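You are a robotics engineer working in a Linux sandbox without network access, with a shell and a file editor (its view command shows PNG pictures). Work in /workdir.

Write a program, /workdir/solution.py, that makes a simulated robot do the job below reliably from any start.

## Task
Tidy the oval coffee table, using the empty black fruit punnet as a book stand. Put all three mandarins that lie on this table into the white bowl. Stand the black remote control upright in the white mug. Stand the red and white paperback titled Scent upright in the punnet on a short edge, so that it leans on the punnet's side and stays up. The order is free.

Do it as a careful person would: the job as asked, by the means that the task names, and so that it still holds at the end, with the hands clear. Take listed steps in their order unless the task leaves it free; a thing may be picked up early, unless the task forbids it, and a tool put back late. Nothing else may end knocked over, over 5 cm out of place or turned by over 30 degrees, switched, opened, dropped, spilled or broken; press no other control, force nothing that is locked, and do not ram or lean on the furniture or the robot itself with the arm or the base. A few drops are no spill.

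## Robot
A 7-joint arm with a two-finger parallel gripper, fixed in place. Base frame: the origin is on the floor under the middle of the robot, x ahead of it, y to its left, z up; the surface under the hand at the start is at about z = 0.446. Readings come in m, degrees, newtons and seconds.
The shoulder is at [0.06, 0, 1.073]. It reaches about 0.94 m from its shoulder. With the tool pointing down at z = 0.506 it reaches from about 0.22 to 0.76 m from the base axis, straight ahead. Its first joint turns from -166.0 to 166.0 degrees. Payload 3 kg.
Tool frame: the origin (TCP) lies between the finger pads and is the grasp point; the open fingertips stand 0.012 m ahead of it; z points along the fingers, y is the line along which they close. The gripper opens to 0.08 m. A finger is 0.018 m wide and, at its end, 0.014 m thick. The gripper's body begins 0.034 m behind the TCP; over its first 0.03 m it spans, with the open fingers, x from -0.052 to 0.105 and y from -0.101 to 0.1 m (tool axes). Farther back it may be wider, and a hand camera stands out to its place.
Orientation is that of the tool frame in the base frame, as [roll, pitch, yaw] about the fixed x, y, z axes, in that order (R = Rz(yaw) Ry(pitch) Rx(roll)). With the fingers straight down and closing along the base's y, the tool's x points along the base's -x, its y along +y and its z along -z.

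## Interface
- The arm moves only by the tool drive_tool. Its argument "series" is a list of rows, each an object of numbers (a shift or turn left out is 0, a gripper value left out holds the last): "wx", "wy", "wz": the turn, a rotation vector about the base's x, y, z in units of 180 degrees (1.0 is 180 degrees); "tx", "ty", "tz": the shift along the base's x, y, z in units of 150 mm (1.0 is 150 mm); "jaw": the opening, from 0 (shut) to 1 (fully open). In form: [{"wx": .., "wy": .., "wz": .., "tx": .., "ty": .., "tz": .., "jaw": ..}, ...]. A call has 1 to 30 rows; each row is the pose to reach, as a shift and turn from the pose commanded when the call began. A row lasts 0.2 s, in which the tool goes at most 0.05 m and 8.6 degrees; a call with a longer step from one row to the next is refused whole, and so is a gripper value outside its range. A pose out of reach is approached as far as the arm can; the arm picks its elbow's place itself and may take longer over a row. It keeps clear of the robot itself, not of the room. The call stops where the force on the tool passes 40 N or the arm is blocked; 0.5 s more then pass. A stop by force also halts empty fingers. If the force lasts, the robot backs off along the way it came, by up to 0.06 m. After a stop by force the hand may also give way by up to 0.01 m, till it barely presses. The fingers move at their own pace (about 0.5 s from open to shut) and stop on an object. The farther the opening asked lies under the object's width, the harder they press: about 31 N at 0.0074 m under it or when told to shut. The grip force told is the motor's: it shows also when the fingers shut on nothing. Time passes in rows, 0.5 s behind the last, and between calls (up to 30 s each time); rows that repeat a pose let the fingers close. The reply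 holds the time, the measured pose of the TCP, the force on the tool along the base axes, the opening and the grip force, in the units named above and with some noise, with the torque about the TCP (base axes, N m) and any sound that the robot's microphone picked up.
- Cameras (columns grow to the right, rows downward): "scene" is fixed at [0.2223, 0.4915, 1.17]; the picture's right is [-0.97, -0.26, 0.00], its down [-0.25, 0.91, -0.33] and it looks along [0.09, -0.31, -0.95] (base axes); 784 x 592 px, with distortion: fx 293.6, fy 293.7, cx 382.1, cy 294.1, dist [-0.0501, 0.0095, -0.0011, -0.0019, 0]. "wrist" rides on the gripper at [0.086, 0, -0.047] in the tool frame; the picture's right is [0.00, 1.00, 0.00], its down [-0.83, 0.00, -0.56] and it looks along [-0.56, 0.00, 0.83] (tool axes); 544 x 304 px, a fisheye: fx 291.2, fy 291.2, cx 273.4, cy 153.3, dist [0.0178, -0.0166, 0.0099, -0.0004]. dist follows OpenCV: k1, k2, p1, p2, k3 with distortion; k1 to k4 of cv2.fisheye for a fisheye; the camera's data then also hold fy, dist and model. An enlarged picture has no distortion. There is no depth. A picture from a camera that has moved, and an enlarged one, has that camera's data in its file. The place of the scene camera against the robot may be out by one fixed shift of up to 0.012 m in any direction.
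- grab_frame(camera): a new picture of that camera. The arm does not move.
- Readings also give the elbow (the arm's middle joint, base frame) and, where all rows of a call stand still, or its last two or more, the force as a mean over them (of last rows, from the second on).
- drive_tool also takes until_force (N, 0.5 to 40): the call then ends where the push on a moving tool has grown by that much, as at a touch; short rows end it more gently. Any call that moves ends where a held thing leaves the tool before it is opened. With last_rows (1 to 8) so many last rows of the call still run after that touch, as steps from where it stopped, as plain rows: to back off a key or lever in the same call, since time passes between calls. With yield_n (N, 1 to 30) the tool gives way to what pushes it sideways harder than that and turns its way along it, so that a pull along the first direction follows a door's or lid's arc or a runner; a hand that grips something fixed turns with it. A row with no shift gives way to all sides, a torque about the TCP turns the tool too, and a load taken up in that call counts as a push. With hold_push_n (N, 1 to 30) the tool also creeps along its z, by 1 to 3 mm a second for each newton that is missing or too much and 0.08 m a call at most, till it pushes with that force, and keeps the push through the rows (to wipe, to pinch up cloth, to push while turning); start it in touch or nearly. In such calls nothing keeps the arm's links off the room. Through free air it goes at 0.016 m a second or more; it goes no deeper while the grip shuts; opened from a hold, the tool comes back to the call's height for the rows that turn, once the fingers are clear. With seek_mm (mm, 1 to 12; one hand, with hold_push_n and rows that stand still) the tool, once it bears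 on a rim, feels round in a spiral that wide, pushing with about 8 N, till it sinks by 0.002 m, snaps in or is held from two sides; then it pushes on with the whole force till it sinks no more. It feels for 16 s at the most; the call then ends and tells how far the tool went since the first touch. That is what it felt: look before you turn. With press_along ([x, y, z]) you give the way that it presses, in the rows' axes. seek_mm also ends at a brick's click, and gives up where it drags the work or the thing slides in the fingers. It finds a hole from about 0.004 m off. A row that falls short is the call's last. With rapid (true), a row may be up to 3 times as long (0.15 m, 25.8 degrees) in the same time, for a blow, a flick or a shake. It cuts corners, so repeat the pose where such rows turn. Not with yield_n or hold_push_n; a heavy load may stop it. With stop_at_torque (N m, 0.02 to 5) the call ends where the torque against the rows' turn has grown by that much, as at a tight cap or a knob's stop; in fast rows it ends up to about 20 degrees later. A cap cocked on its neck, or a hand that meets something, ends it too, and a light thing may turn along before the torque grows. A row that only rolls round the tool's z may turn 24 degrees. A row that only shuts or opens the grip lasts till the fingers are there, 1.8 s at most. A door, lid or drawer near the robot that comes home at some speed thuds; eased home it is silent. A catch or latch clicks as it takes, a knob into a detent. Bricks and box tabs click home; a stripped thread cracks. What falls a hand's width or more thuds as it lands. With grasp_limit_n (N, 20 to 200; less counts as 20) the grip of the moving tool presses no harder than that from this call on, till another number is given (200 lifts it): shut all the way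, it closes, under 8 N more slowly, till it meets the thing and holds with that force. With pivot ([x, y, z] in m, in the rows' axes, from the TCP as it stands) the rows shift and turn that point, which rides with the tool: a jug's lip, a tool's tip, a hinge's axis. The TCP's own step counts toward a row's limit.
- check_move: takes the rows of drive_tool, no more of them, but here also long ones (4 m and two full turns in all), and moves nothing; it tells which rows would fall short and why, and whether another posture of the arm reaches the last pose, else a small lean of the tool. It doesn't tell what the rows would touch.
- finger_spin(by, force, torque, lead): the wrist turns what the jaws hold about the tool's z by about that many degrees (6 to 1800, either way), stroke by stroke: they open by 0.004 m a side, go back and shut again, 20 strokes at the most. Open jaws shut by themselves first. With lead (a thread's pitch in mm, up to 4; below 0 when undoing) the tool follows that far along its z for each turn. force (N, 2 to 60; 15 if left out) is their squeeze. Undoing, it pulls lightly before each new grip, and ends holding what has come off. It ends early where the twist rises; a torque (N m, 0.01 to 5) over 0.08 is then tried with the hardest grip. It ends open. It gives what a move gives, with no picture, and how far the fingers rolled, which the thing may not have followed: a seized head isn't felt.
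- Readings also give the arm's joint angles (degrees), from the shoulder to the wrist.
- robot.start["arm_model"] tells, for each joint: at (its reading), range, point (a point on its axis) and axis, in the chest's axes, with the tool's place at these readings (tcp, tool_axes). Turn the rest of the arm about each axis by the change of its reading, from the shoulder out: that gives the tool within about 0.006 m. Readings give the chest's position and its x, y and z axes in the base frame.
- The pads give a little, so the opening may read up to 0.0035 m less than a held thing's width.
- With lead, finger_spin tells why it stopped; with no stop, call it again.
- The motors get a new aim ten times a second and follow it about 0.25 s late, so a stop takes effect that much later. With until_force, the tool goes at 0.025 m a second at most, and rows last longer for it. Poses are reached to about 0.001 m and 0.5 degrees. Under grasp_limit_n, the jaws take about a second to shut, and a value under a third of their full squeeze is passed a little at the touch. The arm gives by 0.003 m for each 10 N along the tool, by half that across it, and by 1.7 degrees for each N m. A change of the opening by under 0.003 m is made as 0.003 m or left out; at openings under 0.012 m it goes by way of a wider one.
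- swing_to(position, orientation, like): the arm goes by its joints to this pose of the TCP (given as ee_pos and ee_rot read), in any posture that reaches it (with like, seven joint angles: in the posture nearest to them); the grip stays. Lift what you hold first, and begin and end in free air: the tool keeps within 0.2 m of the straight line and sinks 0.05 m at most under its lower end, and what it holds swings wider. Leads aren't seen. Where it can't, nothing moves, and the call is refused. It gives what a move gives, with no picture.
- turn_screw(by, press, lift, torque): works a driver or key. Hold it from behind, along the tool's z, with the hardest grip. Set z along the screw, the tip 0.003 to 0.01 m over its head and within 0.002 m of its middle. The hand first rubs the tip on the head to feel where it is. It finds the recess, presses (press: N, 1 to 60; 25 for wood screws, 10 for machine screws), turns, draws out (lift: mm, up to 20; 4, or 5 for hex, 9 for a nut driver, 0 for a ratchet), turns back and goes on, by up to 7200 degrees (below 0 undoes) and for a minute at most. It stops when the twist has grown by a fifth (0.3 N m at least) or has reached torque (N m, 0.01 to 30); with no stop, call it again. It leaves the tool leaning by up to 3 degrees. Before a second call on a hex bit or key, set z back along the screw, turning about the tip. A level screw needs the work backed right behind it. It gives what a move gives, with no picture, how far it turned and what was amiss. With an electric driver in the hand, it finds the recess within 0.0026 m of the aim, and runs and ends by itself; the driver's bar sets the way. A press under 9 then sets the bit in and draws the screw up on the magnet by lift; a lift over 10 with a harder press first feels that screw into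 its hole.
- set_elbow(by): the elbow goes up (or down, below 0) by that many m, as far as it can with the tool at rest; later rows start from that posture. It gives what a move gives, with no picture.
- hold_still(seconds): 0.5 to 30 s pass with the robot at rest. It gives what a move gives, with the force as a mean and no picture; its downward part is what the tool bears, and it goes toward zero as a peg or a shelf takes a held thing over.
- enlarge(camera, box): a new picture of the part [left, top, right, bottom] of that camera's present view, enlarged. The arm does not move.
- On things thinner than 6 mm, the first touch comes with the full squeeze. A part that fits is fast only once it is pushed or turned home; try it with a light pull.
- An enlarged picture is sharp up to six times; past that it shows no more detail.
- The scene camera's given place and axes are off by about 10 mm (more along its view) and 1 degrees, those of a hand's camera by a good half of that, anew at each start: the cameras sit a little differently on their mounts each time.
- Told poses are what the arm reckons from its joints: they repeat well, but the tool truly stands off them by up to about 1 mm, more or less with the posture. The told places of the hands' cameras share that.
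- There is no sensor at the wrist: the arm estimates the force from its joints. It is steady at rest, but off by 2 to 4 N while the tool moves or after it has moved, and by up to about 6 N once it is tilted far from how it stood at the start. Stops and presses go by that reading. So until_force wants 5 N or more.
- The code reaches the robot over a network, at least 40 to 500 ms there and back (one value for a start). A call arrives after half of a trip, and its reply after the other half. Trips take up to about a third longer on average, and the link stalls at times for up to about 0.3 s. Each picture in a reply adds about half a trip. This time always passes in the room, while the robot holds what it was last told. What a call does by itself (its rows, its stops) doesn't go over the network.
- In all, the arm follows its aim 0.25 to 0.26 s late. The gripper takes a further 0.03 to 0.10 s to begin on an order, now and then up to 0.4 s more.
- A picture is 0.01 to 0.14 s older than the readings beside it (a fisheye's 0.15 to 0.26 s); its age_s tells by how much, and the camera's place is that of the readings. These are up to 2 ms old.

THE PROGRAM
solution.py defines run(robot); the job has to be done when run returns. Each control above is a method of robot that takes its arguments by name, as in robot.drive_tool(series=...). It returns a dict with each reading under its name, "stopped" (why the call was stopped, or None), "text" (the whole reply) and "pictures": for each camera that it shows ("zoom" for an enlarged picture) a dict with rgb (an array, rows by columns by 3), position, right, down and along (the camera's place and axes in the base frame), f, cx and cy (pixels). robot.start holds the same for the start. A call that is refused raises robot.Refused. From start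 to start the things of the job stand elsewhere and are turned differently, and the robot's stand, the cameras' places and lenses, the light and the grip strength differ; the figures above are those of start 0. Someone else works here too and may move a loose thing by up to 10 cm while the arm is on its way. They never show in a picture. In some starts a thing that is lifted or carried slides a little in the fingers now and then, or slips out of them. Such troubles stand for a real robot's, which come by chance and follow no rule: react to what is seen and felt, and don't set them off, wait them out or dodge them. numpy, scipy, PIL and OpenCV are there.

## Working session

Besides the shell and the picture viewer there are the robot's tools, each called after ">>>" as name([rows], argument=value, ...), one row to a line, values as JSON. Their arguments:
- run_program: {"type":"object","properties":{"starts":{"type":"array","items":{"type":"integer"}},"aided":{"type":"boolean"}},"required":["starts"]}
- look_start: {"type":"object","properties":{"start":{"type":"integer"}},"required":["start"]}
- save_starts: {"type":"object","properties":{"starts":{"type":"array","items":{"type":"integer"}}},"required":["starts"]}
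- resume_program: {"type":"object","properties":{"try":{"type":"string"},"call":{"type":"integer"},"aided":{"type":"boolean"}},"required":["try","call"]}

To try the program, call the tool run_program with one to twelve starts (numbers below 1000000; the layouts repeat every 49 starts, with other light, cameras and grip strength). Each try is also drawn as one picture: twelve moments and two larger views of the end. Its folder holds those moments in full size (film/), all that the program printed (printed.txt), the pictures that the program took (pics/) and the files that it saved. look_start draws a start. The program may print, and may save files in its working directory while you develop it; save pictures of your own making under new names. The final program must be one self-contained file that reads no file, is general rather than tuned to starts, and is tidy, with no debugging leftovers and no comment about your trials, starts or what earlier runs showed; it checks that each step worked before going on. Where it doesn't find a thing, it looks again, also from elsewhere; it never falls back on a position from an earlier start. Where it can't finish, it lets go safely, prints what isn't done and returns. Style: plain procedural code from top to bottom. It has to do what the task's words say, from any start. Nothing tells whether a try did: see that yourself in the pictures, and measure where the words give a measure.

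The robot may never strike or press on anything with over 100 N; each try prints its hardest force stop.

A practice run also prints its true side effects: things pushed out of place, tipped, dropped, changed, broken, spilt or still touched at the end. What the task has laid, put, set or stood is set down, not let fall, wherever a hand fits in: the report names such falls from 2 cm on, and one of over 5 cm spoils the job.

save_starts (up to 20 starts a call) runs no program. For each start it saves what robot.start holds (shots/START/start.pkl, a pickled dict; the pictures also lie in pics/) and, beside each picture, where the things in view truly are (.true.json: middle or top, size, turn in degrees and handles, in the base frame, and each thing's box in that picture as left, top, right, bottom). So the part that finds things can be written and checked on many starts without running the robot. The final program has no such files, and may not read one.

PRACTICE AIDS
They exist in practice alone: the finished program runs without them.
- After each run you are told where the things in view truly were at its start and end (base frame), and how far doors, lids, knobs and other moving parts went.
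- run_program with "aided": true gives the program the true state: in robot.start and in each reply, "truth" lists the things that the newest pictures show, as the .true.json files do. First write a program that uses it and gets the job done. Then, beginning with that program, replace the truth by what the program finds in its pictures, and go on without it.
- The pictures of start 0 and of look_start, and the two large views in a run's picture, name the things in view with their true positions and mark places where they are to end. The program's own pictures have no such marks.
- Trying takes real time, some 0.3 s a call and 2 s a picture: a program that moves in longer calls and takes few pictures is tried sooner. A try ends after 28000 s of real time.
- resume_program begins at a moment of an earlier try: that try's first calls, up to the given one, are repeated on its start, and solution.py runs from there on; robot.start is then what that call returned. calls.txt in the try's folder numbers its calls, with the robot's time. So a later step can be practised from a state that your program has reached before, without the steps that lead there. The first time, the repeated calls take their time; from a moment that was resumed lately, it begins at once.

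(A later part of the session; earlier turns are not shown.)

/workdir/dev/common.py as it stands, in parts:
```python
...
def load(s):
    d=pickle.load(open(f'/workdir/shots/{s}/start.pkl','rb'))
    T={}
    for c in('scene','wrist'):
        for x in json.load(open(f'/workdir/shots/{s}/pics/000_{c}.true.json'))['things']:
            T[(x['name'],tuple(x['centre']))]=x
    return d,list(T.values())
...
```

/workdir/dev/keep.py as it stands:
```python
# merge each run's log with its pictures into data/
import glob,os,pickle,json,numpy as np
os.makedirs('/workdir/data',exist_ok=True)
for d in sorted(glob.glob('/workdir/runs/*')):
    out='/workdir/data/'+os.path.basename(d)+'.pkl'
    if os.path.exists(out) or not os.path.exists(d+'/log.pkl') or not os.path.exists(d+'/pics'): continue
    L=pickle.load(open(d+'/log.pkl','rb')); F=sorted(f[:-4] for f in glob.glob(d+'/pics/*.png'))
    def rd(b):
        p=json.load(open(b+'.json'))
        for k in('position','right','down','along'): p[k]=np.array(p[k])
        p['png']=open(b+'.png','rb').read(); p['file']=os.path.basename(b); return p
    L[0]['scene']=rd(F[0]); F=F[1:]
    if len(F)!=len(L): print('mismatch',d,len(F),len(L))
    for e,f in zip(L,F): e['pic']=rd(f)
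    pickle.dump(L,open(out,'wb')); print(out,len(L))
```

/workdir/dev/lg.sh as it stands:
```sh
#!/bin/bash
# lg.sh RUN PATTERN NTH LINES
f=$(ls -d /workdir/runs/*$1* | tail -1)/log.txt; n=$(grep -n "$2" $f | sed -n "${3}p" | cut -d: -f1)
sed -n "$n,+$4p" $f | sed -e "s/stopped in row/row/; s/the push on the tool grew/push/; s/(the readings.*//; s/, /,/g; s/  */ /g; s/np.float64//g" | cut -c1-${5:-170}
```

>>> run_program(starts=[24,164,216,271,319,371,429,446,497,548,598,650], aided=true)

```text
start 24: the program ran to its end; ended at 294 s after 166 calls; force stops 0; side effects: none; picture: runs/023_start24/film.png
truly, at the start (base frame, m): mandarin middle [0.753, 0.339, 0.475], turned 119.0 degrees; rice bowl middle [0.59, 0.466, 0.483], turned 20.0 degrees; mandarin middle [0.569, 0.277, 0.475], turned -113.0 degrees; television remote middle [0.46, 0.341, 0.463], turned 136.0 degrees; mug middle [0.37, 0.492, 0.501], turned -37.0 degrees; paperback middle [0.455, 0.121, 0.463], turned -76.0 degrees; fruit punnet middle [0.194, 0.639, 0.541], turned -121.0 degrees; mandarin middle [0.339, 0.23, 0.475], turned 113.0 degrees; tied tulip bunch middle [0.76, 0.03, 0.672], turned -136.0 degrees; bottle cap middle [0.766, 0.231, 0.763], turned 14.0 degrees; flower vase middle [0.738, 0.019, 0.553], turned -136.0 degrees
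truly, at the end (base frame, m): mandarin middle [0.753, 0.339, 0.475], turned 119.0 degrees; rice bowl middle [0.589, 0.465, 0.483], turned 19.0 degrees; mandarin middle [0.591, 0.447, 0.481], turned -64.0 degrees; television remote middle [0.359, 0.502, 0.543], turned 30.0 degrees; mug middle [0.37, 0.492, 0.501], turned -37.0 degrees; paperback middle [0.24, 0.612, 0.594], turned -31.0 degrees; fruit punnet middle [0.194, 0.64, 0.541], turned -121.0 degrees; mandarin middle [0.581, 0.487, 0.491], turned -43.0 degrees; bottle cap middle [0.766, 0.231, 0.763], turned 14.0 degrees; tied tulip bunch middle [0.76, 0.03, 0.672], turned -136.0 degrees; wine bottle middle [0.766, 0.231, 0.611], turned 14.0 degrees
truly, parts that move: remote channel down button slides from 0 (shut) to 2 (open) mm: -0 at the start, -0 to -0 on the way, -0 at the end; remote volume down button slides from 0 (shut) to 2 (open) mm: -0 at the start, -0 to -0 on the way, -0 at the end; remote channel up button slides from 0 (shut) to 2 (open) mm: -0 at the start, -0 to -0 on the way, -0 at the end; remote volume up button slides from 0 (shut) to 2 (open) mm: -0 at the start, -0 to -0 on the way, -0 at the end; remote power button slides from 0 (shut) to 2 (open) mm: -0 at the start, -0 to -0 on the way, -0 at the end; remote mute button slides from 0 (shut) to 2 (open) mm: -0 at the start, -0 to -0 on the way, -0 at the end
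mand mand mand mand hook rake remo mand hook book mand hook book mand hook LEFT ['mandarin_to_bowl', 'hook_mandarin'] ['mandarin 0'] [0. 0. 0.] cpu 37

start 164: the program ran to its end; ended at 353 s after 208 calls; force stops 0; side effects: none; picture: runs/023_start164/film.png
truly, at the start (base frame, m): mandarin middle [0.421, 0.394, 0.476], turned 96.0 degrees; rice bowl middle [0.566, 0.487, 0.484], turned 80.0 degrees; mandarin middle [0.666, 0.397, 0.476], turned -22.0 degrees; television remote middle [0.25, 0.443, 0.465], turned -34.0 degrees; mug middle [0.407, 0.564, 0.502], turned -138.0 degrees; paperback middle [0.362, 0.15, 0.464], turned 158.0 degrees; fruit punnet middle [0.159, 0.689, 0.542], turned -125.0 degrees; mandarin middle [0.13, 0.378, 0.476], turned 140.0 degrees; bottle cap middle [0.698, 0.239, 0.765], turned 9.0 degrees; tied tulip bunch middle [0.677, 0.039, 0.673], turned -141.0 degrees
truly, at the end (base frame, m): mandarin middle [0.558, 0.472, 0.482], turned 121.0 degrees; rice bowl middle [0.566, 0.487, 0.484], turned 79.0 degrees; mandarin middle [0.594, 0.477, 0.505], turned -29.0 degrees; television remote middle [0.418, 0.575, 0.544], turned 15.0 degrees; mug middle [0.407, 0.564, 0.502], turned -138.0 degrees; paperback middle [0.201, 0.659, 0.595], turned -36.0 degrees; fruit punnet middle [0.158, 0.689, 0.542], turned -125.0 degrees; mandarin middle [0.567, 0.513, 0.495], turned -119.0 degrees; bottle cap middle [0.698, 0.239, 0.765], turned 9.0 degrees; tied tulip bunch middle [0.677, 0.039, 0.673], turned -141.0 degrees; wine bottle middle [0.698, 0.239, 0.613], turned 9.0 degrees
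truly, parts that move: remote mute button slides from 0 (shut) to 2 (open) mm: -0 at the start, -0 to -0 on the way, -0 at the end; remote power button slides from 0 (shut) to 2 (open) mm: -0 at the start, -0 to -0 on the way, -0 at the end; remote channel up button slides from 0 (shut) to 2 (open) mm: -0 at the start, -0 to -0 on the way, -0 at the end; remote volume up button slides from 0 (shut) to 2 (open) mm: -0 at the start, -0 to -0 on the way, -0 at the end; remote channel down button slides from 0 (shut) to 2 (open) mm: -0 at the start, -0 to -0 on the way, -0 at the end; remote volume down button slides from 0 (shut) to 2 (open) mm: -0 at the start, -0 to -0 on the way, -0 at the end
mand mand mand mand mand hook mand remo book book LEFT [] [] [0. 0. 0.] cpu 36

start 216: the program ran to its end; ended at 388 s after 257 calls; force stops 0; side effects: none; picture: runs/023_start216/film.png
truly, at the start (base frame, m): mandarin middle [0.397, 0.433, 0.464], turned -50.0 degrees; rice bowl middle [0.602, 0.511, 0.472], turned 37.0 degrees; mandarin middle [0.538, 0.361, 0.464], turned 71.0 degrees; television remote middle [0.321, 0.559, 0.453], turned 61.0 degrees; mug middle [0.392, 0.661, 0.49], turned -45.0 degrees; paperback middle [0.437, 0.241, 0.452], turned 47.0 degrees; fruit punnet middle [0.072, 0.671, 0.53], turned -116.0 degrees; mandarin middle [0.113, 0.417, 0.464], turned 11.0 degrees; tied tulip bunch middle [0.685, 0.11, 0.661], turned -132.0 degrees; bottle cap middle [0.675, 0.311, 0.753], turned 18.0 degrees; wine bottle middle [0.675, 0.311, 0.601], turned 18.0 degrees; flower vase middle [0.664, 0.098, 0.542], turned -132.0 degrees
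truly, at the end (base frame, m): mandarin middle [0.576, 0.522, 0.483], turned -109.0 degrees; rice bowl middle [0.596, 0.504, 0.472], turned 31.0 degrees; mandarin middle [0.606, 0.493, 0.471], turned 80.0 degrees; television remote middle [0.381, 0.672, 0.532], turned -45.0 degrees; mug middle [0.392, 0.661, 0.49], turned -45.0 degrees; paperback middle [0.119, 0.647, 0.583], turned 154.0 degrees; fruit punnet middle [0.072, 0.672, 0.53], turned -116.0 degrees; mandarin middle [0.581, 0.475, 0.501], turned 87.0 degrees; bottle cap middle [0.675, 0.311, 0.753], turned 18.0 degrees; tied tulip bunch middle [0.685, 0.11, 0.661], turned -132.0 degrees; wine bottle middle [0.675, 0.311, 0.601], turned 18.0 degrees
truly, parts that move: remote channel down button slides from 0 (shut) to 2 (open) mm: -0 at the start, -0 to -0 on the way, -0 at the end; remote channel up button slides from 0 (shut) to 2 (open) mm: -0 at the start, -0 to -0 on the way, -0 at the end; remote volume down button slides from 0 (shut) to 2 (open) mm: -0 at the start, -0 to -0 on the way, -0 at the end; remote volume up button slides from 0 (shut) to 2 (open) mm: -0 at the start, -0 to -0 on the way, -0 at the end; remote mute button slides from 0 (shut) to 2 (open) mm: -0 at the start, -0 to -0 on the way, -0 at the end; remote power button slides from 0 (shut) to 2 (open) mm: -0 at the start, -0 to -0 on the way, -0 at the end
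pull mand mand mand mand push remo book book LEFT [] [] [-0.006 -0.007  0.   ] cpu 32

start 271: the program ran to its end; ended at 370 s after 235 calls; force stops 0; side effects: none; picture: runs/023_start271/film.png
truly, at the start (base frame, m): mandarin middle [0.509, 0.271, 0.465], turned 179.0 degrees; rice bowl middle [0.593, 0.417, 0.473], turned -56.0 degrees; mandarin middle [0.739, 0.355, 0.465], turned -170.0 degrees; television remote middle [0.285, 0.227, 0.453], turned 60.0 degrees; mug middle [0.419, 0.545, 0.491], turned 139.0 degrees; paperback middle [0.563, 0.062, 0.453], turned -126.0 degrees; fruit punnet middle [0.158, 0.522, 0.531], turned -117.0 degrees; mandarin middle [0.315, 0.045, 0.465], turned 27.0 degrees; tied tulip bunch middle [0.768, -0.042, 0.661], turned -132.0 degrees; bottle cap middle [0.759, 0.158, 0.753], turned 18.0 degrees; flower vase middle [0.747, -0.055, 0.542], turned -132.0 degrees; wine bottle middle [0.759, 0.158, 0.601], turned 18.0 degrees
truly, at the end (base frame, m): mandarin middle [0.576, 0.424, 0.471], turned 151.0 degrees; rice bowl middle [0.593, 0.417, 0.473], turned -57.0 degrees; mandarin middle [0.609, 0.441, 0.493], turned -155.0 degrees; television remote middle [0.431, 0.535, 0.532], turned -45.0 degrees; mug middle [0.419, 0.545, 0.491], turned 139.0 degrees; paperback middle [0.205, 0.499, 0.584], turned -27.0 degrees; fruit punnet middle [0.158, 0.522, 0.531], turned -117.0 degrees; mandarin middle [0.609, 0.398, 0.482], turned 11.0 degrees; bottle cap middle [0.759, 0.158, 0.753], turned 18.0 degrees; tied tulip bunch middle [0.768, -0.042, 0.661], turned -132.0 degrees; wine bottle middle [0.759, 0.158, 0.601], turned 18.0 degrees
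truly, parts that move: remote channel down button slides from 0 (shut) to 2 (open) mm: -0 at the start, -0 to -0 on the way, -0 at the end; remote channel up button slides from 0 (shut) to 2 (open) mm: -0 at the start, -0 to -0 on the way, -0 at the end; remote mute button slides from 0 (shut) to 2 (open) mm: -0 at the start, -0 to -0 on the way, -0 at the end; remote volume down button slides from 0 (shut) to 2 (open) mm: -0 at the start, -0 to -0 on the way, -0 at the end; remote volume up button slides from 0 (shut) to 2 (open) mm: -0 at the start, -0 to -0 on the way, -0 at the end; remote power button slides from 0 (shut) to 2 (open) mm: -0 at the start, -0 to -0 on the way, -0 at the end
mand mand mand mand mand hook rake mand remo A swing was refused: it found no way there; nothing moved book book LEFT [] [] [0. 0. 0.] cpu 34

start 319: the program ran to its end; ended at 449 s after 281 calls; force stops 0; side effects: rice bowl was pushed out of place; picture: runs/023_start319/film.png
truly, at the start (base frame, m): mandarin middle [0.613, 0.337, 0.472], turned -144.0 degrees; rice bowl middle [0.719, 0.421, 0.48], turned -100.0 degrees; mandarin middle [0.67, 0.192, 0.472], turned 49.0 degrees; television remote middle [0.423, 0.334, 0.46], turned 74.0 degrees; mug middle [0.477, 0.481, 0.498], turned -14.0 degrees; paperback middle [0.552, 0.12, 0.46], turned -130.0 degrees; fruit punnet middle [0.203, 0.587, 0.538], turned -115.0 degrees; mandarin middle [0.51, 0.232, 0.472], turned 67.0 degrees; remote volume down button middle [0.416, 0.324, 0.471], slid to -0.0 (shut 0.0, open 0.002); remote volume up button middle [0.393, 0.331, 0.471], slid to -0.0 (shut 0.0, open 0.002); remote channel down button middle [0.422, 0.345, 0.471], slid to -0.0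 (shut 0.0, open 0.002); remote channel up button middle [0.399, 0.352, 0.471], slid to -0.0 (shut 0.0, open 0.002); remote power button middle [0.359, 0.341, 0.471], slid to -0.0 (shut 0.0, open 0.002); remote mute button middle [0.365, 0.362, 0.471], slid to -0.0 (shut 0.0, open 0.002)
truly, at the end (base frame, m): mandarin middle [0.741, 0.351, 0.478], turned -123.0 degrees; rice bowl middle [0.751, 0.366, 0.48], turned -94.0 degrees; mandarin middle [0.765, 0.385, 0.487], turned 81.0 degrees; television remote middle [0.462, 0.484, 0.539], turned 45.0 degrees; mug middle [0.477, 0.481, 0.498], turned -14.0 degrees; paperback middle [0.249, 0.561, 0.591], turned -25.0 degrees; fruit punnet middle [0.203, 0.587, 0.538], turned -115.0 degrees; mandarin middle [0.723, 0.381, 0.505], turned 89.0 degrees; bottle cap middle [0.815, 0.243, 0.76], turned 20.0 degrees; tied tulip bunch middle [0.831, 0.043, 0.668], turned -130.0 degrees; wine bottle middle [0.815, 0.243, 0.608], turned 20.0 degrees
truly, parts that move: remote volume down button slides from 0 (shut) to 2 (open) mm: -0 at the start, -0 to -0 on the way, -0 at the end; remote volume up button slides from 0 (shut) to 2 (open) mm: -0 at the start, -0 to -0 on the way, -0 at the end; remote channel down button slides from 0 (shut) to 2 (open) mm: -0 at the start, -0 to -0 on the way, -0 at the end; remote channel up button slides from 0 (shut) to 2 (open) mm: -0 at the start, -0 to -0 on the way, -0 at the end; remote power button slides from 0 (shut) to 2 (open) mm: -0 at the start, -0 to -0 on the way, -0 at the end; remote mute button slides from 0 (shut) to 2 (open) mm: -0 at the start, -0 to -0 on the way, -0 at the end
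pull pull mand mand mand mand push push remo push book push book push LEFT ['push_bowl_back'] [] [ 0.032 -0.055  0.   ] cpu 33

start 371: the program ran to its end; ended at 395 s after 245 calls; force stops 0; side effects: mandarin was let fall 3 cm into its place; picture: runs/023_start371/film.png
truly, at the start (base frame, m): mandarin middle [0.643, -0.115, 0.468], turned -89.0 degrees; rice bowl middle [0.854, -0.08, 0.476], turned 153.0 degrees; mandarin middle [0.64, -0.286, 0.468], turned -74.0 degrees; television remote middle [0.488, 0.104, 0.457], turned -78.0 degrees; mug middle [0.763, 0.065, 0.494], turned 15.0 degrees; paperback middle [0.447, -0.233, 0.456], turned -98.0 degrees; fruit punnet middle [0.632, 0.325, 0.534], turned -163.0 degrees; mandarin middle [0.555, -0.066, 0.468], turned 39.0 degrees; remote volume down button middle [0.489, 0.115, 0.467], slid to -0.0 (shut 0.0, open 0.002); remote channel down button middle [0.494, 0.094, 0.467], slid to -0.0 (shut 0.0, open 0.002); remote volume up button middle [0.513, 0.12, 0.467], slid to -0.0 (shut 0.0, open 0.002); remote channel up button middle [0.517, 0.099, 0.467], slid to -0.0 (shut 0.0, open 0.002); remote power button middle [0.548, 0.128, 0.467], slid to -0.0 (shut 0.0, open 0.002); remote mute button middle [0.553, 0.107, 0.467], slid to -0.0 (shut 0.0, open 0.002); cake box middle [0.599, 0.305, 0.469], turned -159.0 degrees
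truly, at the end (base frame, m): mandarin middle [0.847, -0.098, 0.474], turned -52.0 degrees; rice bowl middle [0.84, -0.082, 0.476], turned 155.0 degrees; mandarin middle [0.814, -0.098, 0.5], turned 135.0 degrees; television remote middle [0.748, 0.061, 0.536], turned -15.0 degrees; mug middle [0.763, 0.065, 0.494], turned 15.0 degrees; paperback middle [0.642, 0.304, 0.561], turned -71.0 degrees; fruit punnet middle [0.626, 0.327, 0.534], turned -161.0 degrees; mandarin middle [0.828, -0.06, 0.483], turned 64.0 degrees; bottle cap middle [0.785, -0.36, 0.757], turned -28.0 degrees; tied tulip bunch middle [0.646, -0.506, 0.665], turned -178.0 degrees; wine bottle middle [0.785, -0.36, 0.605], turned -28.0 degrees
truly, parts that move: remote volume down button slides from 0 (shut) to 2 (open) mm: -0 at the start, -0 to -0 on the way, -0 at the end; remote channel down button slides from 0 (shut) to 2 (open) mm: -0 at the start, -0 to -0 on the way, -0 at the end; remote volume up button slides from 0 (shut) to 2 (open) mm: -0 at the start, -0 to -0 on the way, -0 at the end; remote channel up button slides from 0 (shut) to 2 (open) mm: -0 at the start, -0 to -0 on the way, -0 at the end; remote power button slides from 0 (shut) to 2 (open) mm: -0 at the start, -0 to -0 on the way, -0 at the end; remote mute button slides from 0 (shut) to 2 (open) mm: -0 at the start, -0 to -0 on the way, -0 at the end
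pull mand mand mand push remo remo book book LEFT [] [] [-0.008 -0.001  0.   ] cpu 36

start 429: the program ran to its end; ended at 373 s after 186 calls; force stops 0; side effects: none; picture: runs/023_start429/film.png
truly, at the start (base frame, m): mandarin middle [0.646, -0.043, 0.479], turned 124.0 degrees; rice bowl middle [0.667, -0.201, 0.487], turned 162.0 degrees; mandarin middle [0.495, -0.106, 0.479], turned 20.0 degrees; television remote middle [0.401, 0.033, 0.468], turned 21.0 degrees; mug middle [0.706, 0.104, 0.505], turned -36.0 degrees; paperback middle [0.477, -0.233, 0.467], turned -180.0 degrees; fruit punnet middle [0.608, 0.335, 0.545], turned -165.0 degrees; mandarin middle [0.551, 0.117, 0.479], turned 105.0 degrees; remote channel down button middle [0.41, 0.04, 0.479], slid to -0.0 (shut 0.0, open 0.002); remote channel up button middle [0.401, 0.063, 0.479], slid to -0.0 (shut 0.0, open 0.002); remote mute button middle [0.388, 0.096, 0.479], slid to -0.0 (shut 0.0, open 0.002); remote volume down button middle [0.39, 0.032, 0.479], slid to -0.0 (shut 0.0, open 0.002); remote volume up button middle [0.381, 0.055, 0.479], slid to -0.0 (shut 0.0, open 0.002); remote power button middle [0.368, 0.088, 0.479], slid to -0.0 (shut 0.0, open 0.002)
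truly, at the end (base frame, m): mandarin middle [0.679, -0.215, 0.486], turned 123.0 degrees; rice bowl middle [0.668, -0.203, 0.487], turned 167.0 degrees; mandarin middle [0.665, -0.178, 0.498], turned -7.0 degrees; television remote middle [0.693, 0.113, 0.547], turned -120.0 degrees; mug middle [0.706, 0.104, 0.505], turned -36.0 degrees; paperback middle [0.622, 0.284, 0.598], turned -75.0 degrees; fruit punnet middle [0.607, 0.335, 0.545], turned -165.0 degrees; mandarin middle [0.642, -0.215, 0.504], turned 5.0 degrees; bottle cap middle [0.741, -0.355, 0.768], turned -30.0 degrees; tied tulip bunch middle [0.598, -0.496, 0.676], turned -180.0 degrees; wine bottle middle [0.741, -0.355, 0.616], turned -30.0 degrees
truly, parts that move: remote channel down button slides from 0 (shut) to 2 (open) mm: -0 at the start, -0 to -0 on the way, -0 at the end; remote channel up button slides from 0 (shut) to 2 (open) mm: -0 at the start, -0 to -0 on the way, -0 at the end; remote mute button slides from 0 (shut) to 2 (open) mm: -0 at the start, -0 to -0 on the way, -0 at the end; remote volume down button slides from 0 (shut) to 2 (open) mm: -0 at the start, -0 to -0 on the way, -0 at the end; remote volume up button slides from 0 (shut) to 2 (open) mm: -0 at the start, -0 to -0 on the way, -0 at the end; remote power button slides from 0 (shut) to 2 (open) mm: -0 at the start, -0 to -0 on the way, -0 at the end
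mand mand mand remo book book LEFT [] [] [0. 0. 0.] cpu 26

start 446: the program ran to its end; ended at 525 s after 282 calls; force stops 0; side effects: rice bowl was pushed out of place; picture: runs/023_start446/film.png
truly, at the start (base frame, m): mandarin middle [0.459, 0.324, 0.465], turned -120.0 degrees; rice bowl middle [0.721, 0.356, 0.473], turned -28.0 degrees; mandarin middle [0.614, 0.052, 0.465], turned -21.0 degrees; television remote middle [0.32, 0.312, 0.453], turned 137.0 degrees; mug middle [0.572, 0.541, 0.491], turned 1.0 degrees; paperback middle [0.503, 0.151, 0.453], turned -50.0 degrees; fruit punnet middle [0.303, 0.615, 0.531], turned -124.0 degrees; mandarin middle [0.39, 0.277, 0.465], turned -125.0 degrees; tied tulip bunch middle [0.84, -0.02, 0.661], turned -139.0 degrees; bottle cap middle [0.855, 0.181, 0.753], turned 11.0 degrees; flower vase middle [0.817, -0.03, 0.542], turned -139.0 degrees
truly, at the end (base frame, m): mandarin middle [0.756, 0.384, 0.471], turned -97.0 degrees; rice bowl middle [0.753, 0.402, 0.473], turned -25.0 degrees; mandarin middle [0.726, 0.389, 0.503], turned -49.0 degrees; television remote middle [0.557, 0.541, 0.532], turned -60.0 degrees; mug middle [0.572, 0.541, 0.491], turned 1.0 degrees; paperback middle [0.349, 0.592, 0.584], turned -36.0 degrees; fruit punnet middle [0.304, 0.616, 0.531], turned -124.0 degrees; mandarin middle [0.742, 0.423, 0.478], turned -142.0 degrees; bottle cap middle [0.855, 0.181, 0.753], turned 11.0 degrees; tied tulip bunch middle [0.84, -0.02, 0.661], turned -139.0 degrees; wine bottle middle [0.855, 0.181, 0.601], turned 11.0 degrees
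truly, parts that move: remote volume down button slides from 0 (shut) to 2 (open) mm: -0 at the start, -0 to -0 on the way, -0 at the end; remote channel down button slides from 0 (shut) to 2 (open) mm: -0 at the start, -0 to -0 on the way, -0 at the end; remote volume up button slides from 0 (shut) to 2 (open) mm: -0 at the start, -0 to -0 on the way, -0 at the end; remote channel up button slides from 0 (shut) to 2 (open) mm: -0 at the start, -0 to -0 on the way, -0 at the end; remote power button slides from 0 (shut) to 2 (open) mm: -0 at the start, -0 to -0 on the way, -0 at the end; remote mute button slides from 0 (shut) to 2 (open) mm: -0 at the start, -0 to -0 on the way, -0 at the end
pull mand pull mand mand mand push remo book book LEFT [] [] [-0.023 -0.015  0.   ] cpu 42

start 497: the program ran to its end; ended at 393 s after 227 calls; force stops 0; side effects: none; picture: runs/023_start497/film.png
truly, at the start (base frame, m): mandarin middle [0.446, 0.166, 0.473], turned 156.0 degrees; rice bowl middle [0.702, 0.383, 0.481], turned 145.0 degrees; mandarin middle [0.7, 0.214, 0.473], turned 163.0 degrees; television remote middle [0.396, 0.372, 0.461], turned -126.0 degrees; mug middle [0.581, 0.583, 0.499], turned 122.0 degrees; paperback middle [0.55, 0.096, 0.461], turned -140.0 degrees; fruit punnet middle [0.284, 0.615, 0.539], turned -124.0 degrees; mandarin middle [0.508, 0.294, 0.473], turned -23.0 degrees; bottle cap middle [0.83, 0.173, 0.761], turned 10.0 degrees; remote mute button middle [0.442, 0.326, 0.472], slid to -0.0 (shut 0.0, open 0.002); remote power button middle [0.455, 0.344, 0.472], slid to -0.0 (shut 0.0, open 0.002); remote channel up button middle [0.413, 0.347, 0.472], slid to -0.0 (shut 0.0, open 0.002); remote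 volume up button middle [0.426, 0.365, 0.472], slid to -0.0 (shut 0.0, open 0.002); remote channel down button middle [0.393, 0.361, 0.472], slid to -0.0 (shut 0.0, open 0.002); remote volume down button middle [0.406, 0.379, 0.472], slid to -0.0 (shut 0.0, open 0.002); tied tulip bunch middle [0.812, -0.027, 0.669], turned -140.0 degrees
truly, at the end (base frame, m): mandarin middle [0.683, 0.349, 0.504], turned -124.0 degrees; rice bowl middle [0.694, 0.377, 0.481], turned 149.0 degrees; mandarin middle [0.679, 0.385, 0.48], turned 84.0 degrees; television remote middle [0.59, 0.571, 0.54], turned -15.0 degrees; mug middle [0.581, 0.583, 0.499], turned 122.0 degrees; paperback middle [0.327, 0.585, 0.592], turned -34.0 degrees; fruit punnet middle [0.284, 0.615, 0.539], turned -125.0 degrees; mandarin middle [0.718, 0.371, 0.49], turned -56.0 degrees; bottle cap middle [0.83, 0.173, 0.761], turned 10.0 degrees; tied tulip bunch middle [0.812, -0.027, 0.669], turned -140.0 degrees; wine bottle middle [0.83, 0.173, 0.609], turned 10.0 degrees
truly, parts that move: remote mute button slides from 0 (shut) to 2 (open) mm: -0 at the start, -0 to -0 on the way, -0 at the end; remote power button slides from 0 (shut) to 2 (open) mm: -0 at the start, -0 to -0 on the way, -0 at the end; remote channel up button slides from 0 (shut) to 2 (open) mm: -0 at the start, -0 to -0 on the way, -0 at the end; remote volume up button slides from 0 (shut) to 2 (open) mm: -0 at the start, -0 to -0 on the way, -0 at the end; remote channel down button slides from 0 (shut) to 2 (open) mm: -0 at the start, -0 to -0 on the way, -0 at the end; remote volume down button slides from 0 (shut) to 2 (open) mm: -0 at the start, -0 to -0 on the way, -0 at the end
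pull mand mand mand push remo book book LEFT [] [] [-0.007 -0.006  0.   ] cpu 31

start 548: the program ran to its end; ended at 347 s after 226 calls; force stops 0; side effects: mandarin was let fall 2 cm into its place; picture: runs/023_start548/film.png
truly, at the start (base frame, m): mandarin middle [0.601, -0.105, 0.477], turned -56.0 degrees; rice bowl middle [0.868, -0.013, 0.485], turned -87.0 degrees; mandarin middle [0.729, -0.103, 0.477], turned -32.0 degrees; television remote middle [0.545, 0.089, 0.466], turned -79.0 degrees; mug middle [0.744, 0.11, 0.504], turned 168.0 degrees; paperback middle [0.514, -0.267, 0.465], turned -146.0 degrees; fruit punnet middle [0.62, 0.33, 0.543], turned -160.0 degrees; mandarin middle [0.456, -0.094, 0.477], turned -68.0 degrees; tied tulip bunch middle [0.673, -0.5, 0.674], turned -175.0 degrees; bottle cap middle [0.805, -0.348, 0.766], turned -25.0 degrees
truly, at the end (base frame, m): mandarin middle [0.878, 0.006, 0.494], turned 0.0 degrees; rice bowl middle [0.861, -0.014, 0.485], turned -90.0 degrees; mandarin middle [0.856, -0.033, 0.484], turned -34.0 degrees; television remote middle [0.76, 0.108, 0.545], turned -30.0 degrees; mug middle [0.744, 0.11, 0.504], turned 168.0 degrees; paperback middle [0.638, 0.28, 0.596], turned -70.0 degrees; fruit punnet middle [0.62, 0.33, 0.543], turned -160.0 degrees; mandarin middle [0.836, -0.003, 0.503], turned -29.0 degrees; bottle cap middle [0.805, -0.348, 0.766], turned -25.0 degrees; tied tulip bunch middle [0.673, -0.5, 0.674], turned -175.0 degrees; wine bottle middle [0.805, -0.348, 0.614], turned -25.0 degrees
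truly, parts that move: remote power button slides from 0 (shut) to 2 (open) mm: -0 at the start, -0 to -0 on the way, -0 at the end; remote channel up button slides from 0 (shut) to 2 (open) mm: -0 at the start, -0 to -0 on the way, -0 at the end; remote volume up button slides from 0 (shut) to 2 (open) mm: -0 at the start, -0 to -0 on the way, -0 at the end; remote channel down button slides from 0 (shut) to 2 (open) mm: -0 at the start, -0 to -0 on the way, -0 at the end; remote volume down button slides from 0 (shut) to 2 (open) mm: -0 at the start, -0 to -0 on the way, -0 at the end; remote mute button slides from 0 (shut) to 2 (open) mm: -0 at the start, -0 to -0 on the way, -0 at the end
pull mand mand mand push remo book book LEFT [] [] [-0.007 -0.002  0.   ] cpu 30

start 598: the program ran to its end; ended at 369 s after 222 calls; force stops 0; side effects: none; picture: runs/023_start598/film.png
truly, at the start (base frame, m): mandarin middle [0.646, 0.038, 0.469], turned 161.0 degrees; rice bowl middle [0.685, 0.19, 0.477], turned 175.0 degrees; mandarin middle [0.775, 0.082, 0.469], turned -144.0 degrees; television remote middle [0.465, 0.337, 0.458], turned -177.0 degrees; mug middle [0.723, 0.356, 0.495], turned 81.0 degrees; paperback middle [0.375, 0.14, 0.457], turned 155.0 degrees; fruit punnet middle [0.555, 0.621, 0.535], turned -170.0 degrees; mandarin middle [0.355, 0.381, 0.469], turned -71.0 degrees; remote channel down button middle [0.455, 0.333, 0.468], slid to -0.0 (shut 0.0, open 0.002); remote channel up button middle [0.456, 0.309, 0.468], slid to -0.0 (shut 0.0, open 0.002); remote mute button middle [0.458, 0.273, 0.468], slid to -0.0 (shut 0.0, open 0.002); remote volume down button middle [0.476, 0.334, 0.468], slid to -0.0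 (shut 0.0, open 0.002); remote volume up button middle [0.478, 0.31, 0.468], slid to -0.0 (shut 0.0, open 0.002); remote power button middle [0.48, 0.274, 0.468], slid to -0.0 (shut 0.0, open 0.002)
truly, at the end (base frame, m): mandarin middle [0.675, 0.203, 0.477], turned 160.0 degrees; rice bowl middle [0.685, 0.189, 0.477], turned 174.0 degrees; mandarin middle [0.707, 0.21, 0.505], turned 150.0 degrees; television remote middle [0.709, 0.34, 0.534], turned -91.0 degrees; mug middle [0.727, 0.354, 0.495], turned 80.0 degrees; paperback middle [0.567, 0.569, 0.588], turned -80.0 degrees; fruit punnet middle [0.556, 0.622, 0.535], turned -170.0 degrees; mandarin middle [0.702, 0.172, 0.485], turned -155.0 degrees; bottle cap middle [0.623, -0.078, 0.758], turned -35.0 degrees; tied tulip bunch middle [0.468, -0.205, 0.666], turned 175.0 degrees; wine bottle middle [0.623, -0.078, 0.606], turned -35.0 degrees
truly, parts that move: remote channel down button slides from 0 (shut) to 2 (open) mm: -0 at the start, -0 to -0 on the way, -0 at the end; remote channel up button slides from 0 (shut) to 2 (open) mm: -0 at the start, -0 to -0 on the way, -0 at the end; remote mute button slides from 0 (shut) to 2 (open) mm: -0 at the start, -0 to -0 on the way, -0 at the end; remote volume down button slides from 0 (shut) to 2 (open) mm: -0 at the start, -0 to -0 on the way, -0 at the end; remote volume up button slides from 0 (shut) to 2 (open) mm: -0 at the start, -0 to -0 on the way, -0 at the end; remote power button slides from 0 (shut) to 2 (open) mm: -0 at the start, -0 to -0 on the way, -0 at the end
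mand mand mand mand mand hook mand mand remo book book LEFT [] [] [0. 0. 0.] cpu 32

start 650: the program ran to its end; ended at 435 s after 229 calls; force stops 0; side effects: none; picture: runs/023_start650/film.png
truly, at the start (base frame, m): mandarin middle [0.638, 0.361, 0.462], turned -92.0 degrees; rice bowl middle [0.626, 0.54, 0.47], turned -144.0 degrees; mandarin middle [0.472, 0.37, 0.462], turned 153.0 degrees; television remote middle [0.333, 0.435, 0.45], turned 31.0 degrees; mug middle [0.464, 0.648, 0.488], turned -39.0 degrees; paperback middle [0.513, 0.109, 0.45], turned 51.0 degrees; fruit punnet middle [0.167, 0.65, 0.528], turned -115.0 degrees; mandarin middle [0.526, 0.278, 0.462], turned 23.0 degrees; remote volume down button middle [0.321, 0.433, 0.461], slid to -0.0 (shut 0.0, open 0.002); remote channel down button middle [0.34, 0.444, 0.461], slid to -0.0 (shut 0.0, open 0.002); remote volume up button middle [0.309, 0.454, 0.461], slid to -0.0 (shut 0.0, open 0.002); remote channel up button middle [0.328, 0.465, 0.461], slid to -0.0 (shut 0.0, open 0.002); remote power button middle [0.291, 0.485, 0.461], slid to -0.0 (shut 0.0, open 0.002); remote mute button middle [0.31, 0.496, 0.461], slid to -0.0 (shut 0.0, open 0.002)
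truly, at the end (base frame, m): mandarin middle [0.619, 0.515, 0.468], turned -116.0 degrees; rice bowl middle [0.621, 0.533, 0.47], turned -152.0 degrees; mandarin middle [0.62, 0.557, 0.475], turned -158.0 degrees; television remote middle [0.452, 0.66, 0.529], turned -45.0 degrees; mug middle [0.464, 0.648, 0.488], turned -39.0 degrees; paperback middle [0.214, 0.625, 0.58], turned 155.0 degrees; fruit punnet middle [0.167, 0.65, 0.528], turned -115.0 degrees; mandarin middle [0.59, 0.532, 0.495], turned -30.0 degrees; bottle cap middle [0.78, 0.307, 0.75], turned 20.0 degrees; tied tulip bunch middle [0.796, 0.106, 0.658], turned -130.0 degrees; wine bottle middle [0.78, 0.307, 0.598], turned 20.0 degrees
truly, parts that move: remote volume down button slides from 0 (shut) to 2 (open) mm: -0 at the start, -0 to -0 on the way, -0 at the end; remote channel down button slides from 0 (shut) to 2 (open) mm: -0 at the start, -0 to -0 on the way, -0 at the end; remote volume up button slides from 0 (shut) to 2 (open) mm: -0 at the start, -0 to -0 on the way, -0 at the end; remote channel up button slides from 0 (shut) to 2 (open) mm: -0 at the start, -0 to -0 on the way, -0 at the end; remote power button slides from 0 (shut) to 2 (open) mm: -0 at the start, -0 to -0 on the way, -0 at the end; remote mute button slides from 0 (shut) to 2 (open) mm: -0 at the start, -0 to -0 on the way, -0 at the end
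pull mand mand mand push remo book book LEFT [] [] [-0.005 -0.007  0.   ] cpu 34
```

```bash
cd /workdir && python dev/keep.py | wc -l; python - <<'E'
import glob,pickle,numpy as np
for f in sorted(glob.glob('data/*.pkl')):
    L=pickle.load(open(f,'rb')); last={}; out=[]
    for e in L:
        for x in e['truth']:
            n=x['name']
            if n in('rice bowl','mug','fruit punnet','cake box','wine bottle','flower vase'):
                c=np.array(x['centre'])
                if n in last and np.linalg.norm(c-last[n])>0.008: out.append('%s@%d(%s) %s'%(n[-4:],e['time'],e['tag'][:4],((c-last[n])[:2]*1000).round().astype(int)))
                last[n]=c
    print(f[5:-4],*out)
E
for s in 24 371; do echo == $s; grep -v "#" runs/023_start$s/log.txt | cut -c1-200 | sed 's/np.float64//g' | grep -v "state" | tail -22; done
```

```text
12
020_start108
020_start164
020_start216 bowl@60(over) [-31 -34] bowl@85(bowl) [ 55 -11]
020_start24
020_start271
020_start55 bowl@80(over) [-31   0] bowl@268(over) [21  1]
023_start164
023_start216 bowl@55(bowl) [-31 -35] bowl@229(bowl) [25 28]
023_start24
023_start271
023_start319 bowl@59(bowl) [ 29 -89] bowl@96(bowl) [-50 -25] bowl@287(bowl) [53 59]
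023_start371 bowl@57(bowl) [-92  11] bowl@210(bowl) [ 84 -12]
023_start429
023_start446 bowl@65(bowl) [-45 -22] bowl@123(over) [55 61] bowl@158(bowl) [-67 -39] bowl@337(bowl) [89 46]
023_start497 bowl@61(bowl) [-35 -18] bowl@232(bowl) [28 12]
023_start548 bowl@51(bowl) [-93  -1] bowl@196(bowl) [86 -1]
023_start598
023_start650 bowl@71(bowl) [-58 -65] bowl@249(bowl) [53 58]
== 24
  ~ remote remote_ways ('(1, 72)', 'c1.20 slack 0.23 room 0.067 gap 0.028')
   in hand television remote [40. -0. 21.] 90 [0.58, 0.745] 0.0436
  ~ mug mug_ways ('300', 'c0.83 slack 0.32 room 0.027 gap 0.043')
STEP mandarin_to_bowl mandarin 0 187.4
  ~ mandarin 0 mandarin_ways None
STEP hook_mandarin mandarin 0 187.4
  ~ mandarin 0 hook_ways None
STEP book_to_punnet book 187.4
  ~ book shove_ways ('(3.141592653589793, 0, 0)', 'c0.65 slack 0.30 room 0.034 gap 0.037')
STEP mandarin_to_bowl mandarin 0 229.8
  ~ mandarin 0 mandarin_ways None
STEP hook_mandarin mandarin 0 229.8
  ~ mandarin 0 hook_ways None
STEP book_to_punnet book 229.8
  ~ book scoop_ways ('((-1, -1, (-0.046), -14), (0.3490658503988659))', 'c2.39 slack 0.18 room 0.051 gap 0.042')
   in hand paperback [-26.  -0.  87.] 90 [0.611, 0.799] 0.016
  ~ punnet punnet_ways ('(1.5707963267948966, 3.141592653589793)', 'c-0.47 slack 0.46 room 0.073 gap 0.045')
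STEP mandarin_to_bowl mandarin 0 293.4
  ~ mandarin 0 mandarin_ways None
STEP hook_mandarin mandarin 0 293.4
  ~ mandarin 0 hook_ways None
LEFT ['mandarin_to_bowl', 'hook_mandarin'] ['mandarin 0'] [0. 0. 0.]
== 371
  ~ mandarin 2 mandarin_ways ('(46, 0.0)', 'c0.00 slack 0.35 room 0.074 gap 0.053')
   in hand mandarin [-1.  0.  4.] 28 [0.589, 0.655] 0.0425
  ~ bowl bowl_ways ('(150, np.int64(93))', 'c5.68 slack 0.22 room 0.071 gap 0.047')
STEP mandarin_to_bowl mandarin 1 147.0
  ~ mandarin 1 mandarin_ways ('(190, 0.0)', 'c1.18 slack 0.12 room 0.054 gap 0.031')
   in hand mandarin [1. 0. 5.] 9 [0.597, 0.65] 0.0435
  ~ bowl bowl_ways ('(225, np.int64(483))', 'c6.48 slack 0.19 room 0.078 gap 0.055')
STEP push_bowl_back bowl 187.3
  ~ bowl push_ways ('(0, 0.004, 10, 90)', 'c1.97 slack 0.10 room 0.062 gap 0.039')
STEP remote_to_mug remote 219.6
  ~ remote slide_ways ('((0, 0), 0, 0, 0, 0)', 'c1.44 slack 0.29 room 0.084 gap 0.007')
STEP remote_to_mug remote 251.4
  ~ remote remote_ways ('(1, 48)', 'c0.86 slack 0.23 room 0.076 gap 0.025')
   in hand television remote [28. -0. 37.] 90 [0.573, 0.738] 0.0439
  ~ mug mug_ways ('255', 'c0.56 slack 0.28 room 0.038 gap 0.059')
STEP book_to_punnet book 294.8
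  ~ book shove_ways ('(3.141592653589793, 0, -0.016)', 'c0.40 slack 0.32 room 0.070 gap 0.050')
STEP book_to_punnet book 337.5
  ~ book scoop_ways ('((-1, -1, (-0.046), -14), (0.6283185307179586))', 'c2.60 slack 0.15 room 0.067 gap 0.048')
   in hand paperback [-25.   1.  96.] 90 [0.594, 0.785] 0.016
  ~ punnet punnet_ways ('(1.5707963267948966, 3.141592653589793)', 'c-0.47 slack 0.54 room 0.072 gap 0.095')
LEFT [] [] [-0.008 -0.001  0.   ]
```

```bash
cd /workdir && bash dev/lg.sh 023_start371 scoop_ways 1 18; grep state runs/023_start371/log.txt | tail -1; echo; grep -h "in hand pap" runs/02[03]*/log.txt; grep -h scoop_ways runs/02[03]*/log.txt | sed 's/np.float64//g' | cut -c1-60; bash dev/lg.sh 023_start24 "STEP rake" 1 12;  bash dev/lg.sh 023_start319 "STEP pull" 1 32 | grep -v swing
```

```text
 ~ book scoop_ways ('((-1,-1,(-0.046),-14),(0.6283185307179586))','c2.60 slack 0.15 room 0.067 gap 0.048')
 #219 drive 350.7 6 [0.3203,-0.387,0.4553] F [2.7,0.9,0.9] o 0.0549 q [-76,89,7,78,43,58,-73] 
 #220 drive 353.3 10 8 [0.3531,-0.3493,0.4554] F [-0.5,-0.4,-0.9] o 0.0549 q [-74,87,10,84,46,52,-74] 
 #221 drive 358.7 24 [0.3727,-0.3248,0.5659] F [-0.3,0.8,-2.8] o 0.0216 q [-75,67,13,106,50,48,-74] 
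 #222 drive 359.9 2 [0.373,-0.3242,0.5668] F [1.0,2.3,-0.2] o 0.0162 q [-75,68,13,106,50,49,-74] 
 #223 drive 363.8 16 [0.474,-0.2037,0.7009] F [1.2,1.1,-3.1] o 0.016 q [-4,38,-14,135,46,12,-20] 
 #224 swing 365.7 0 [0.5477,-0.0544,0.7448] F [-1.1,-1.1,-0.6] o 0.016 q [28,35,-27,134,36,19,-18] 
 #225 swing 367.4 0 [0.5602,0.1265,0.8] F [0.9,0.6,-3.1] o 0.016 q [60,32,-40,132,29,26,-17] 
 #226 swing 368.8 0 [0.5983,0.2783,0.7757] F [1.8,1.1,-4.0] o 0.016 q [54,39,-22,120,40,13,-18] 
 in hand paperback [-25. 1. 96.] 90 [0.594,0.785] 0.016
 ~ punnet punnet_ways ('(1.5707963267948966,3.141592653589793)','c-0.47 slack 0.54 room 0.072 gap 0.095')
 #229 drive 370.9 1 [0.5981,0.2781,0.776] F [3.7,1.8,-2.8] o 0.016 q [53,39,-21,120,40,13,-18] 
 #230 drive 375.9 22 8 [0.598,0.2782,0.676] F [0.7,2.3,-2.4] o 0.016 q [44,53,-10,112,44,4,-22] STOP row 22: the force on the tool changed by as much as was asked; the co
 #231 drive 377.0 2 5.5 [0.5982,0.2782,0.6758] F [0.4,-0.2,-2.1] o 0.016 q [44,53,-10,111,44,4,-22] STOP row 2: the force on the tool changed by as much as was asked; the
 #232 drive 379.1 7 [0.6063,0.2483,0.6742] F [0.4,1.1,-2.4] o 0.016 q [19,52,10,112,47,1,-38] 
 #233 drive 380.3 2 [0.607,0.2473,0.6743] F [0.0,1.2,1.7] o 0.0211 q [19,52,10,112,47,2,-38] 
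 #234 drive 381.3 2 [0.607,0.2473,0.6743] F [0.1,1.1,1.6] o 0.0281 q [19,52,10,112,47,2,-38] 
 #235 drive 382.5 2 [0.607,0.2473,0.6743] F [0.1,1.3,1.5] o 0.05 q [19,52,10,112,47,2,-38] 
 #236 drive 383.9 4 [0.6024,0.2402,0.7026] F [1.6,2.0,-0.9] o 0.05 q [18,46,10,117,47,3,-38] 
   state {'0': [7, -16, 26], '1': [-26, -16, 52], '2': [-12, 22, 35]} [('e bowl', [0.84, -0.082], 155.0, 0), ('remote', [0.748, 0.061], -15.0, 90), ('erback', [0.642, 0.304], -71.0, 40)]

   in hand paperback [-17.   0.  89.] 90 [0.606, 0.794] 0.016
   in hand paperback [-18.  -0.  76.] 90 [0.6, 0.788] 0.016
   in hand paperback [-57.  -0.  70.] 90 [0.606, 0.793] 0.016
   in hand paperback [-71.  -1.  54.] 90 [0.614, 0.801] 0.016
   in hand paperback [-46.   0.  78.] 90 [0.6, 0.789] 0.016
   in hand paperback [-26.  -0.  87.] 90 [0.611, 0.799] 0.016
   in hand paperback [-47.  -0.  80.] 90 [0.598, 0.787] 0.0161
   in hand paperback [ 5. -0. 95.] 90 [0.605, 0.792] 0.0159
   in hand paperback [-25.   1.  96.] 90 [0.594, 0.785] 0.016
   in hand paperback [-18.   0.  75.] 90 [0.617, 0.804] 0.0159
   in hand paperback [-18.   0.  76.] 90 [0.609, 0.797] 0.0161
   in hand paperback [-45.   1.  76.] 90 [0.615, 0.802] 0.0159
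   in hand paperback [-17.  -1.  92.] 90 [0.602, 0.791] 0.016
   in hand paperback [-19.   1.  83.] 90 [0.591, 0.779] 0.0158
  ~ book scoop_ways ('((-1, 1, (-0.046), -42), (0.3490658503
  ~ book scoop_ways ('((1, -1, 0, 14), (0.3490658503988659))
  ~ book scoop_ways ('((-1, 1, (-0.046), -70), (0.3490658503
  ~ book scoop_ways ('((-1, -1, (0.046), 84), (0.34906585039
  ~ book scoop_ways ('((1, -1, (-0.046), 0), (0.349065850398
  ~ book scoop_ways ('((-1, -1, (-0.046), -14), (0.349065850
  ~ book scoop_ways ('((-1, -1, (-0.046), 0), (0.48869219055
  ~ book scoop_ways ('((-1, -1, (0.046), 28), (0.48869219055
  ~ book scoop_ways ('((-1, -1, (-0.046), -14), (0.628318530
  ~ book scoop_ways ('((-1, -1, 0, 14), (0.3490658503988659)
  ~ book scoop_ways ('((-1, -1, (-0.046), -14), (0.628318530
  ~ book scoop_ways ('((-1, -1, 0, 14), (0.3490658503988659)
  ~ book scoop_ways ('((-1, -1, (-0.046), 0), (0.34906585039
  ~ book scoop_ways ('((-1, 1, (-0.046), -42), (0.4886921905
  ~ book scoop_ways ('((1, -1, 0, 14), (0.6283185307179586))
STEP rake_mandarin mandarin 0 123.5
 ~ remote remote_ways None
STEP remote_to_mug remote 123.5
 #80 drive 132.5 2 [0.619,0.2203,0.9887] F [-0.3,0.6,1.1] o 0.0666 q [28,29,-5,88,-7,88,-19] 
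 #81 swing 134.6 0 [0.6153,0.2729,0.9562] F [-1.5,1.9,-0.1] o 0.0666 q [27,34,16,94,-55,89,-26] 
 #82 swing 136.5 0 [0.6465,0.2831,0.7416] F [-1.8,1.0,-2.9] o 0.0666 q [17,49,18,104,-96,52,-52] 
 #83 swing 138.5 0 [0.4175,0.2975,0.5788] F [1.1,-1.9,-2.5] o 0.0666 q [4,65,23,113,-140,16,-76] 
 ~ remote remote_ways ('(1,72)','c1.20 slack 0.23 room 0.067 gap 0.028')
 #86 drive 141.6 4 [0.4218,0.3005,0.5042] F [-0.1,-1.7,-1.8] o 0.0666 q [5,78,21,101,-142,16,-77] 
 #87 drive 143.7 7 8 [0.4285,0.3087,0.4708] F [-0.4,0.4,-0.1] o 0.0666 q [7,84,20,93,-141,14,-78] 
 #88 drive 145.0 2 [0.4289,0.3085,0.4711] F [-0.1,0.2,-0.4] o 0.0436 q [7,84,20,93,-141,14,-78] 
 #89 drive 146.8 5 [0.4278,0.3085,0.5315] F [-0.6,-0.9,-1.7] o 0.0436 q [6,74,21,104,-139,15,-78] 
 #90 swing 148.5 0 [0.4278,0.3081,0.5921] F [-0.2,-0.9,-3.2] o 0.0436 q [6,63,21,112,-135,13,-78] 
STEP pull_bowl bowl 32.9
 #28 drive 36.7 2 [0.2828,0.5322,0.986] F [0.5,0.7,0.8] o 0.0241 q [58,25,8,94,3,86,15] 
 ~ bowl pull_ways ('(-40,0,12,1)','c2.67 slack 0.00 room 0.062 gap 0.026')
 #33 drive 43.0 4 [0.6715,0.3903,0.5381] F [1.6,0.5,1.5] o 0.0241 q [17,92,22,56,-44,27,-70] 
 #34 drive 44.9 6 8 [0.6711,0.3904,0.5065] F [0.1,1.7,0.9] o 0.0241 q [22,99,17,46,-31,27,-77] 
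 #35 drive 47.9 8 [0.6724,0.3911,0.5067] F [-0.3,1.4,1.3] o 0.0151 q [24,99,14,45,-27,26,-79] 
 #36 drive 49.1 2 [0.6724,0.3911,0.5067] F [-0.3,1.5,1.4] o 0.0 q [24,99,14,45,-27,26,-79] 
 #37 drive 53.8 20 16 [0.5747,0.404,0.5072] F [1.6,1.1,0.9] o 0.0 q [31,84,5,76,-31,9,-62] 
 #38 drive 55.0 2 [0.5744,0.404,0.5069] F [1.9,0.4,1.1] o 0.022 q [31,84,5,76,-31,9,-62] 
 #39 drive 56.5 4 [0.5684,0.401,0.5364] F [2.2,-0.1,0.0] o 0.022 q [31,78,4,84,-32,8,-60] 
 #40 drive 57.8 3 [0.556,0.3931,0.6045] F [1.4,0.3,1.3] o 0.022 q [32,65,3,98,-30,6,-60] 
 #43 drive 60.9 2 [0.5562,0.3931,0.6046] F [1.4,0.4,1.2] o 0.0798 q [32,65,3,98,-30,6,-60] 
 state {'0': [-135,5,20],'1': [-78,-140,20],'2': [-238,-100,20]} [('e bowl',[0.748,0.332],-100.0,0),('remote',[0.423,0.334],74.0,0),('erback',[0.552,0.12],-130.0,0)]
STEP pull_bowl bowl 68.7
 #51 drive 72.8 2 [0.6696,0.2155,0.9863] F [0.4,1.0,0.4] o 0.0238 q [28,38,-7,75,-8,91,-28] 
 ~ bowl pull_ways ('(0,0,17,1)','c0.51 slack 0.10 room 0.059 gap 0.025')
 #57 drive 82.1 4 [0.6966,0.3078,0.5367] F [1.0,2.0,0.4] o 0.0238 q [26,85,0,70,1,9,-90] 
 #58 drive 84.0 6 8 [0.6969,0.3077,0.5058] F [1.4,1.9,2.1] o 0.0238 q [26,92,0,61,0,10,-90] 
 #59 drive 86.2 8 [0.6979,0.3087,0.5075] F [1.3,2.3,1.6] o 0.0177 q [26,92,0,61,0,10,-90] 
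 #60 drive 88.1 2 [0.6982,0.3085,0.5071] F [1.2,2.3,1.5] o 0.0032 q [26,92,0,61,0,11,-90] 
 #61 drive 91.2 12 16 [0.6445,0.2825,0.5071] F [1.8,1.4,-0.5] o 0.0032 q [26,83,0,81,-1,-1,-90] 
 #62 drive 92.4 2 [0.6444,0.2823,0.5074] F [1.3,1.5,-0.4] o 0.0223 q [26,83,0,82,0,-2,-89] 
 #63 drive 93.9 4 [0.6362,0.2784,0.5362] F [1.6,1.9,0.0] o 0.0223 q [26,77,0,90,-1,-4,-89] 
 #64 drive 95.1 3 [0.6179,0.2694,0.6024] F [-0.4,0.6,0.7] o 0.0223 q [26,64,0,105,-2,-6,-88] 
 #67 drive 97.9 2 [0.6177,0.2696,0.6027] F [-0.4,0.5,0.7] o 0.0798 q [26,64,0,105,-2,-6,-88] 
```

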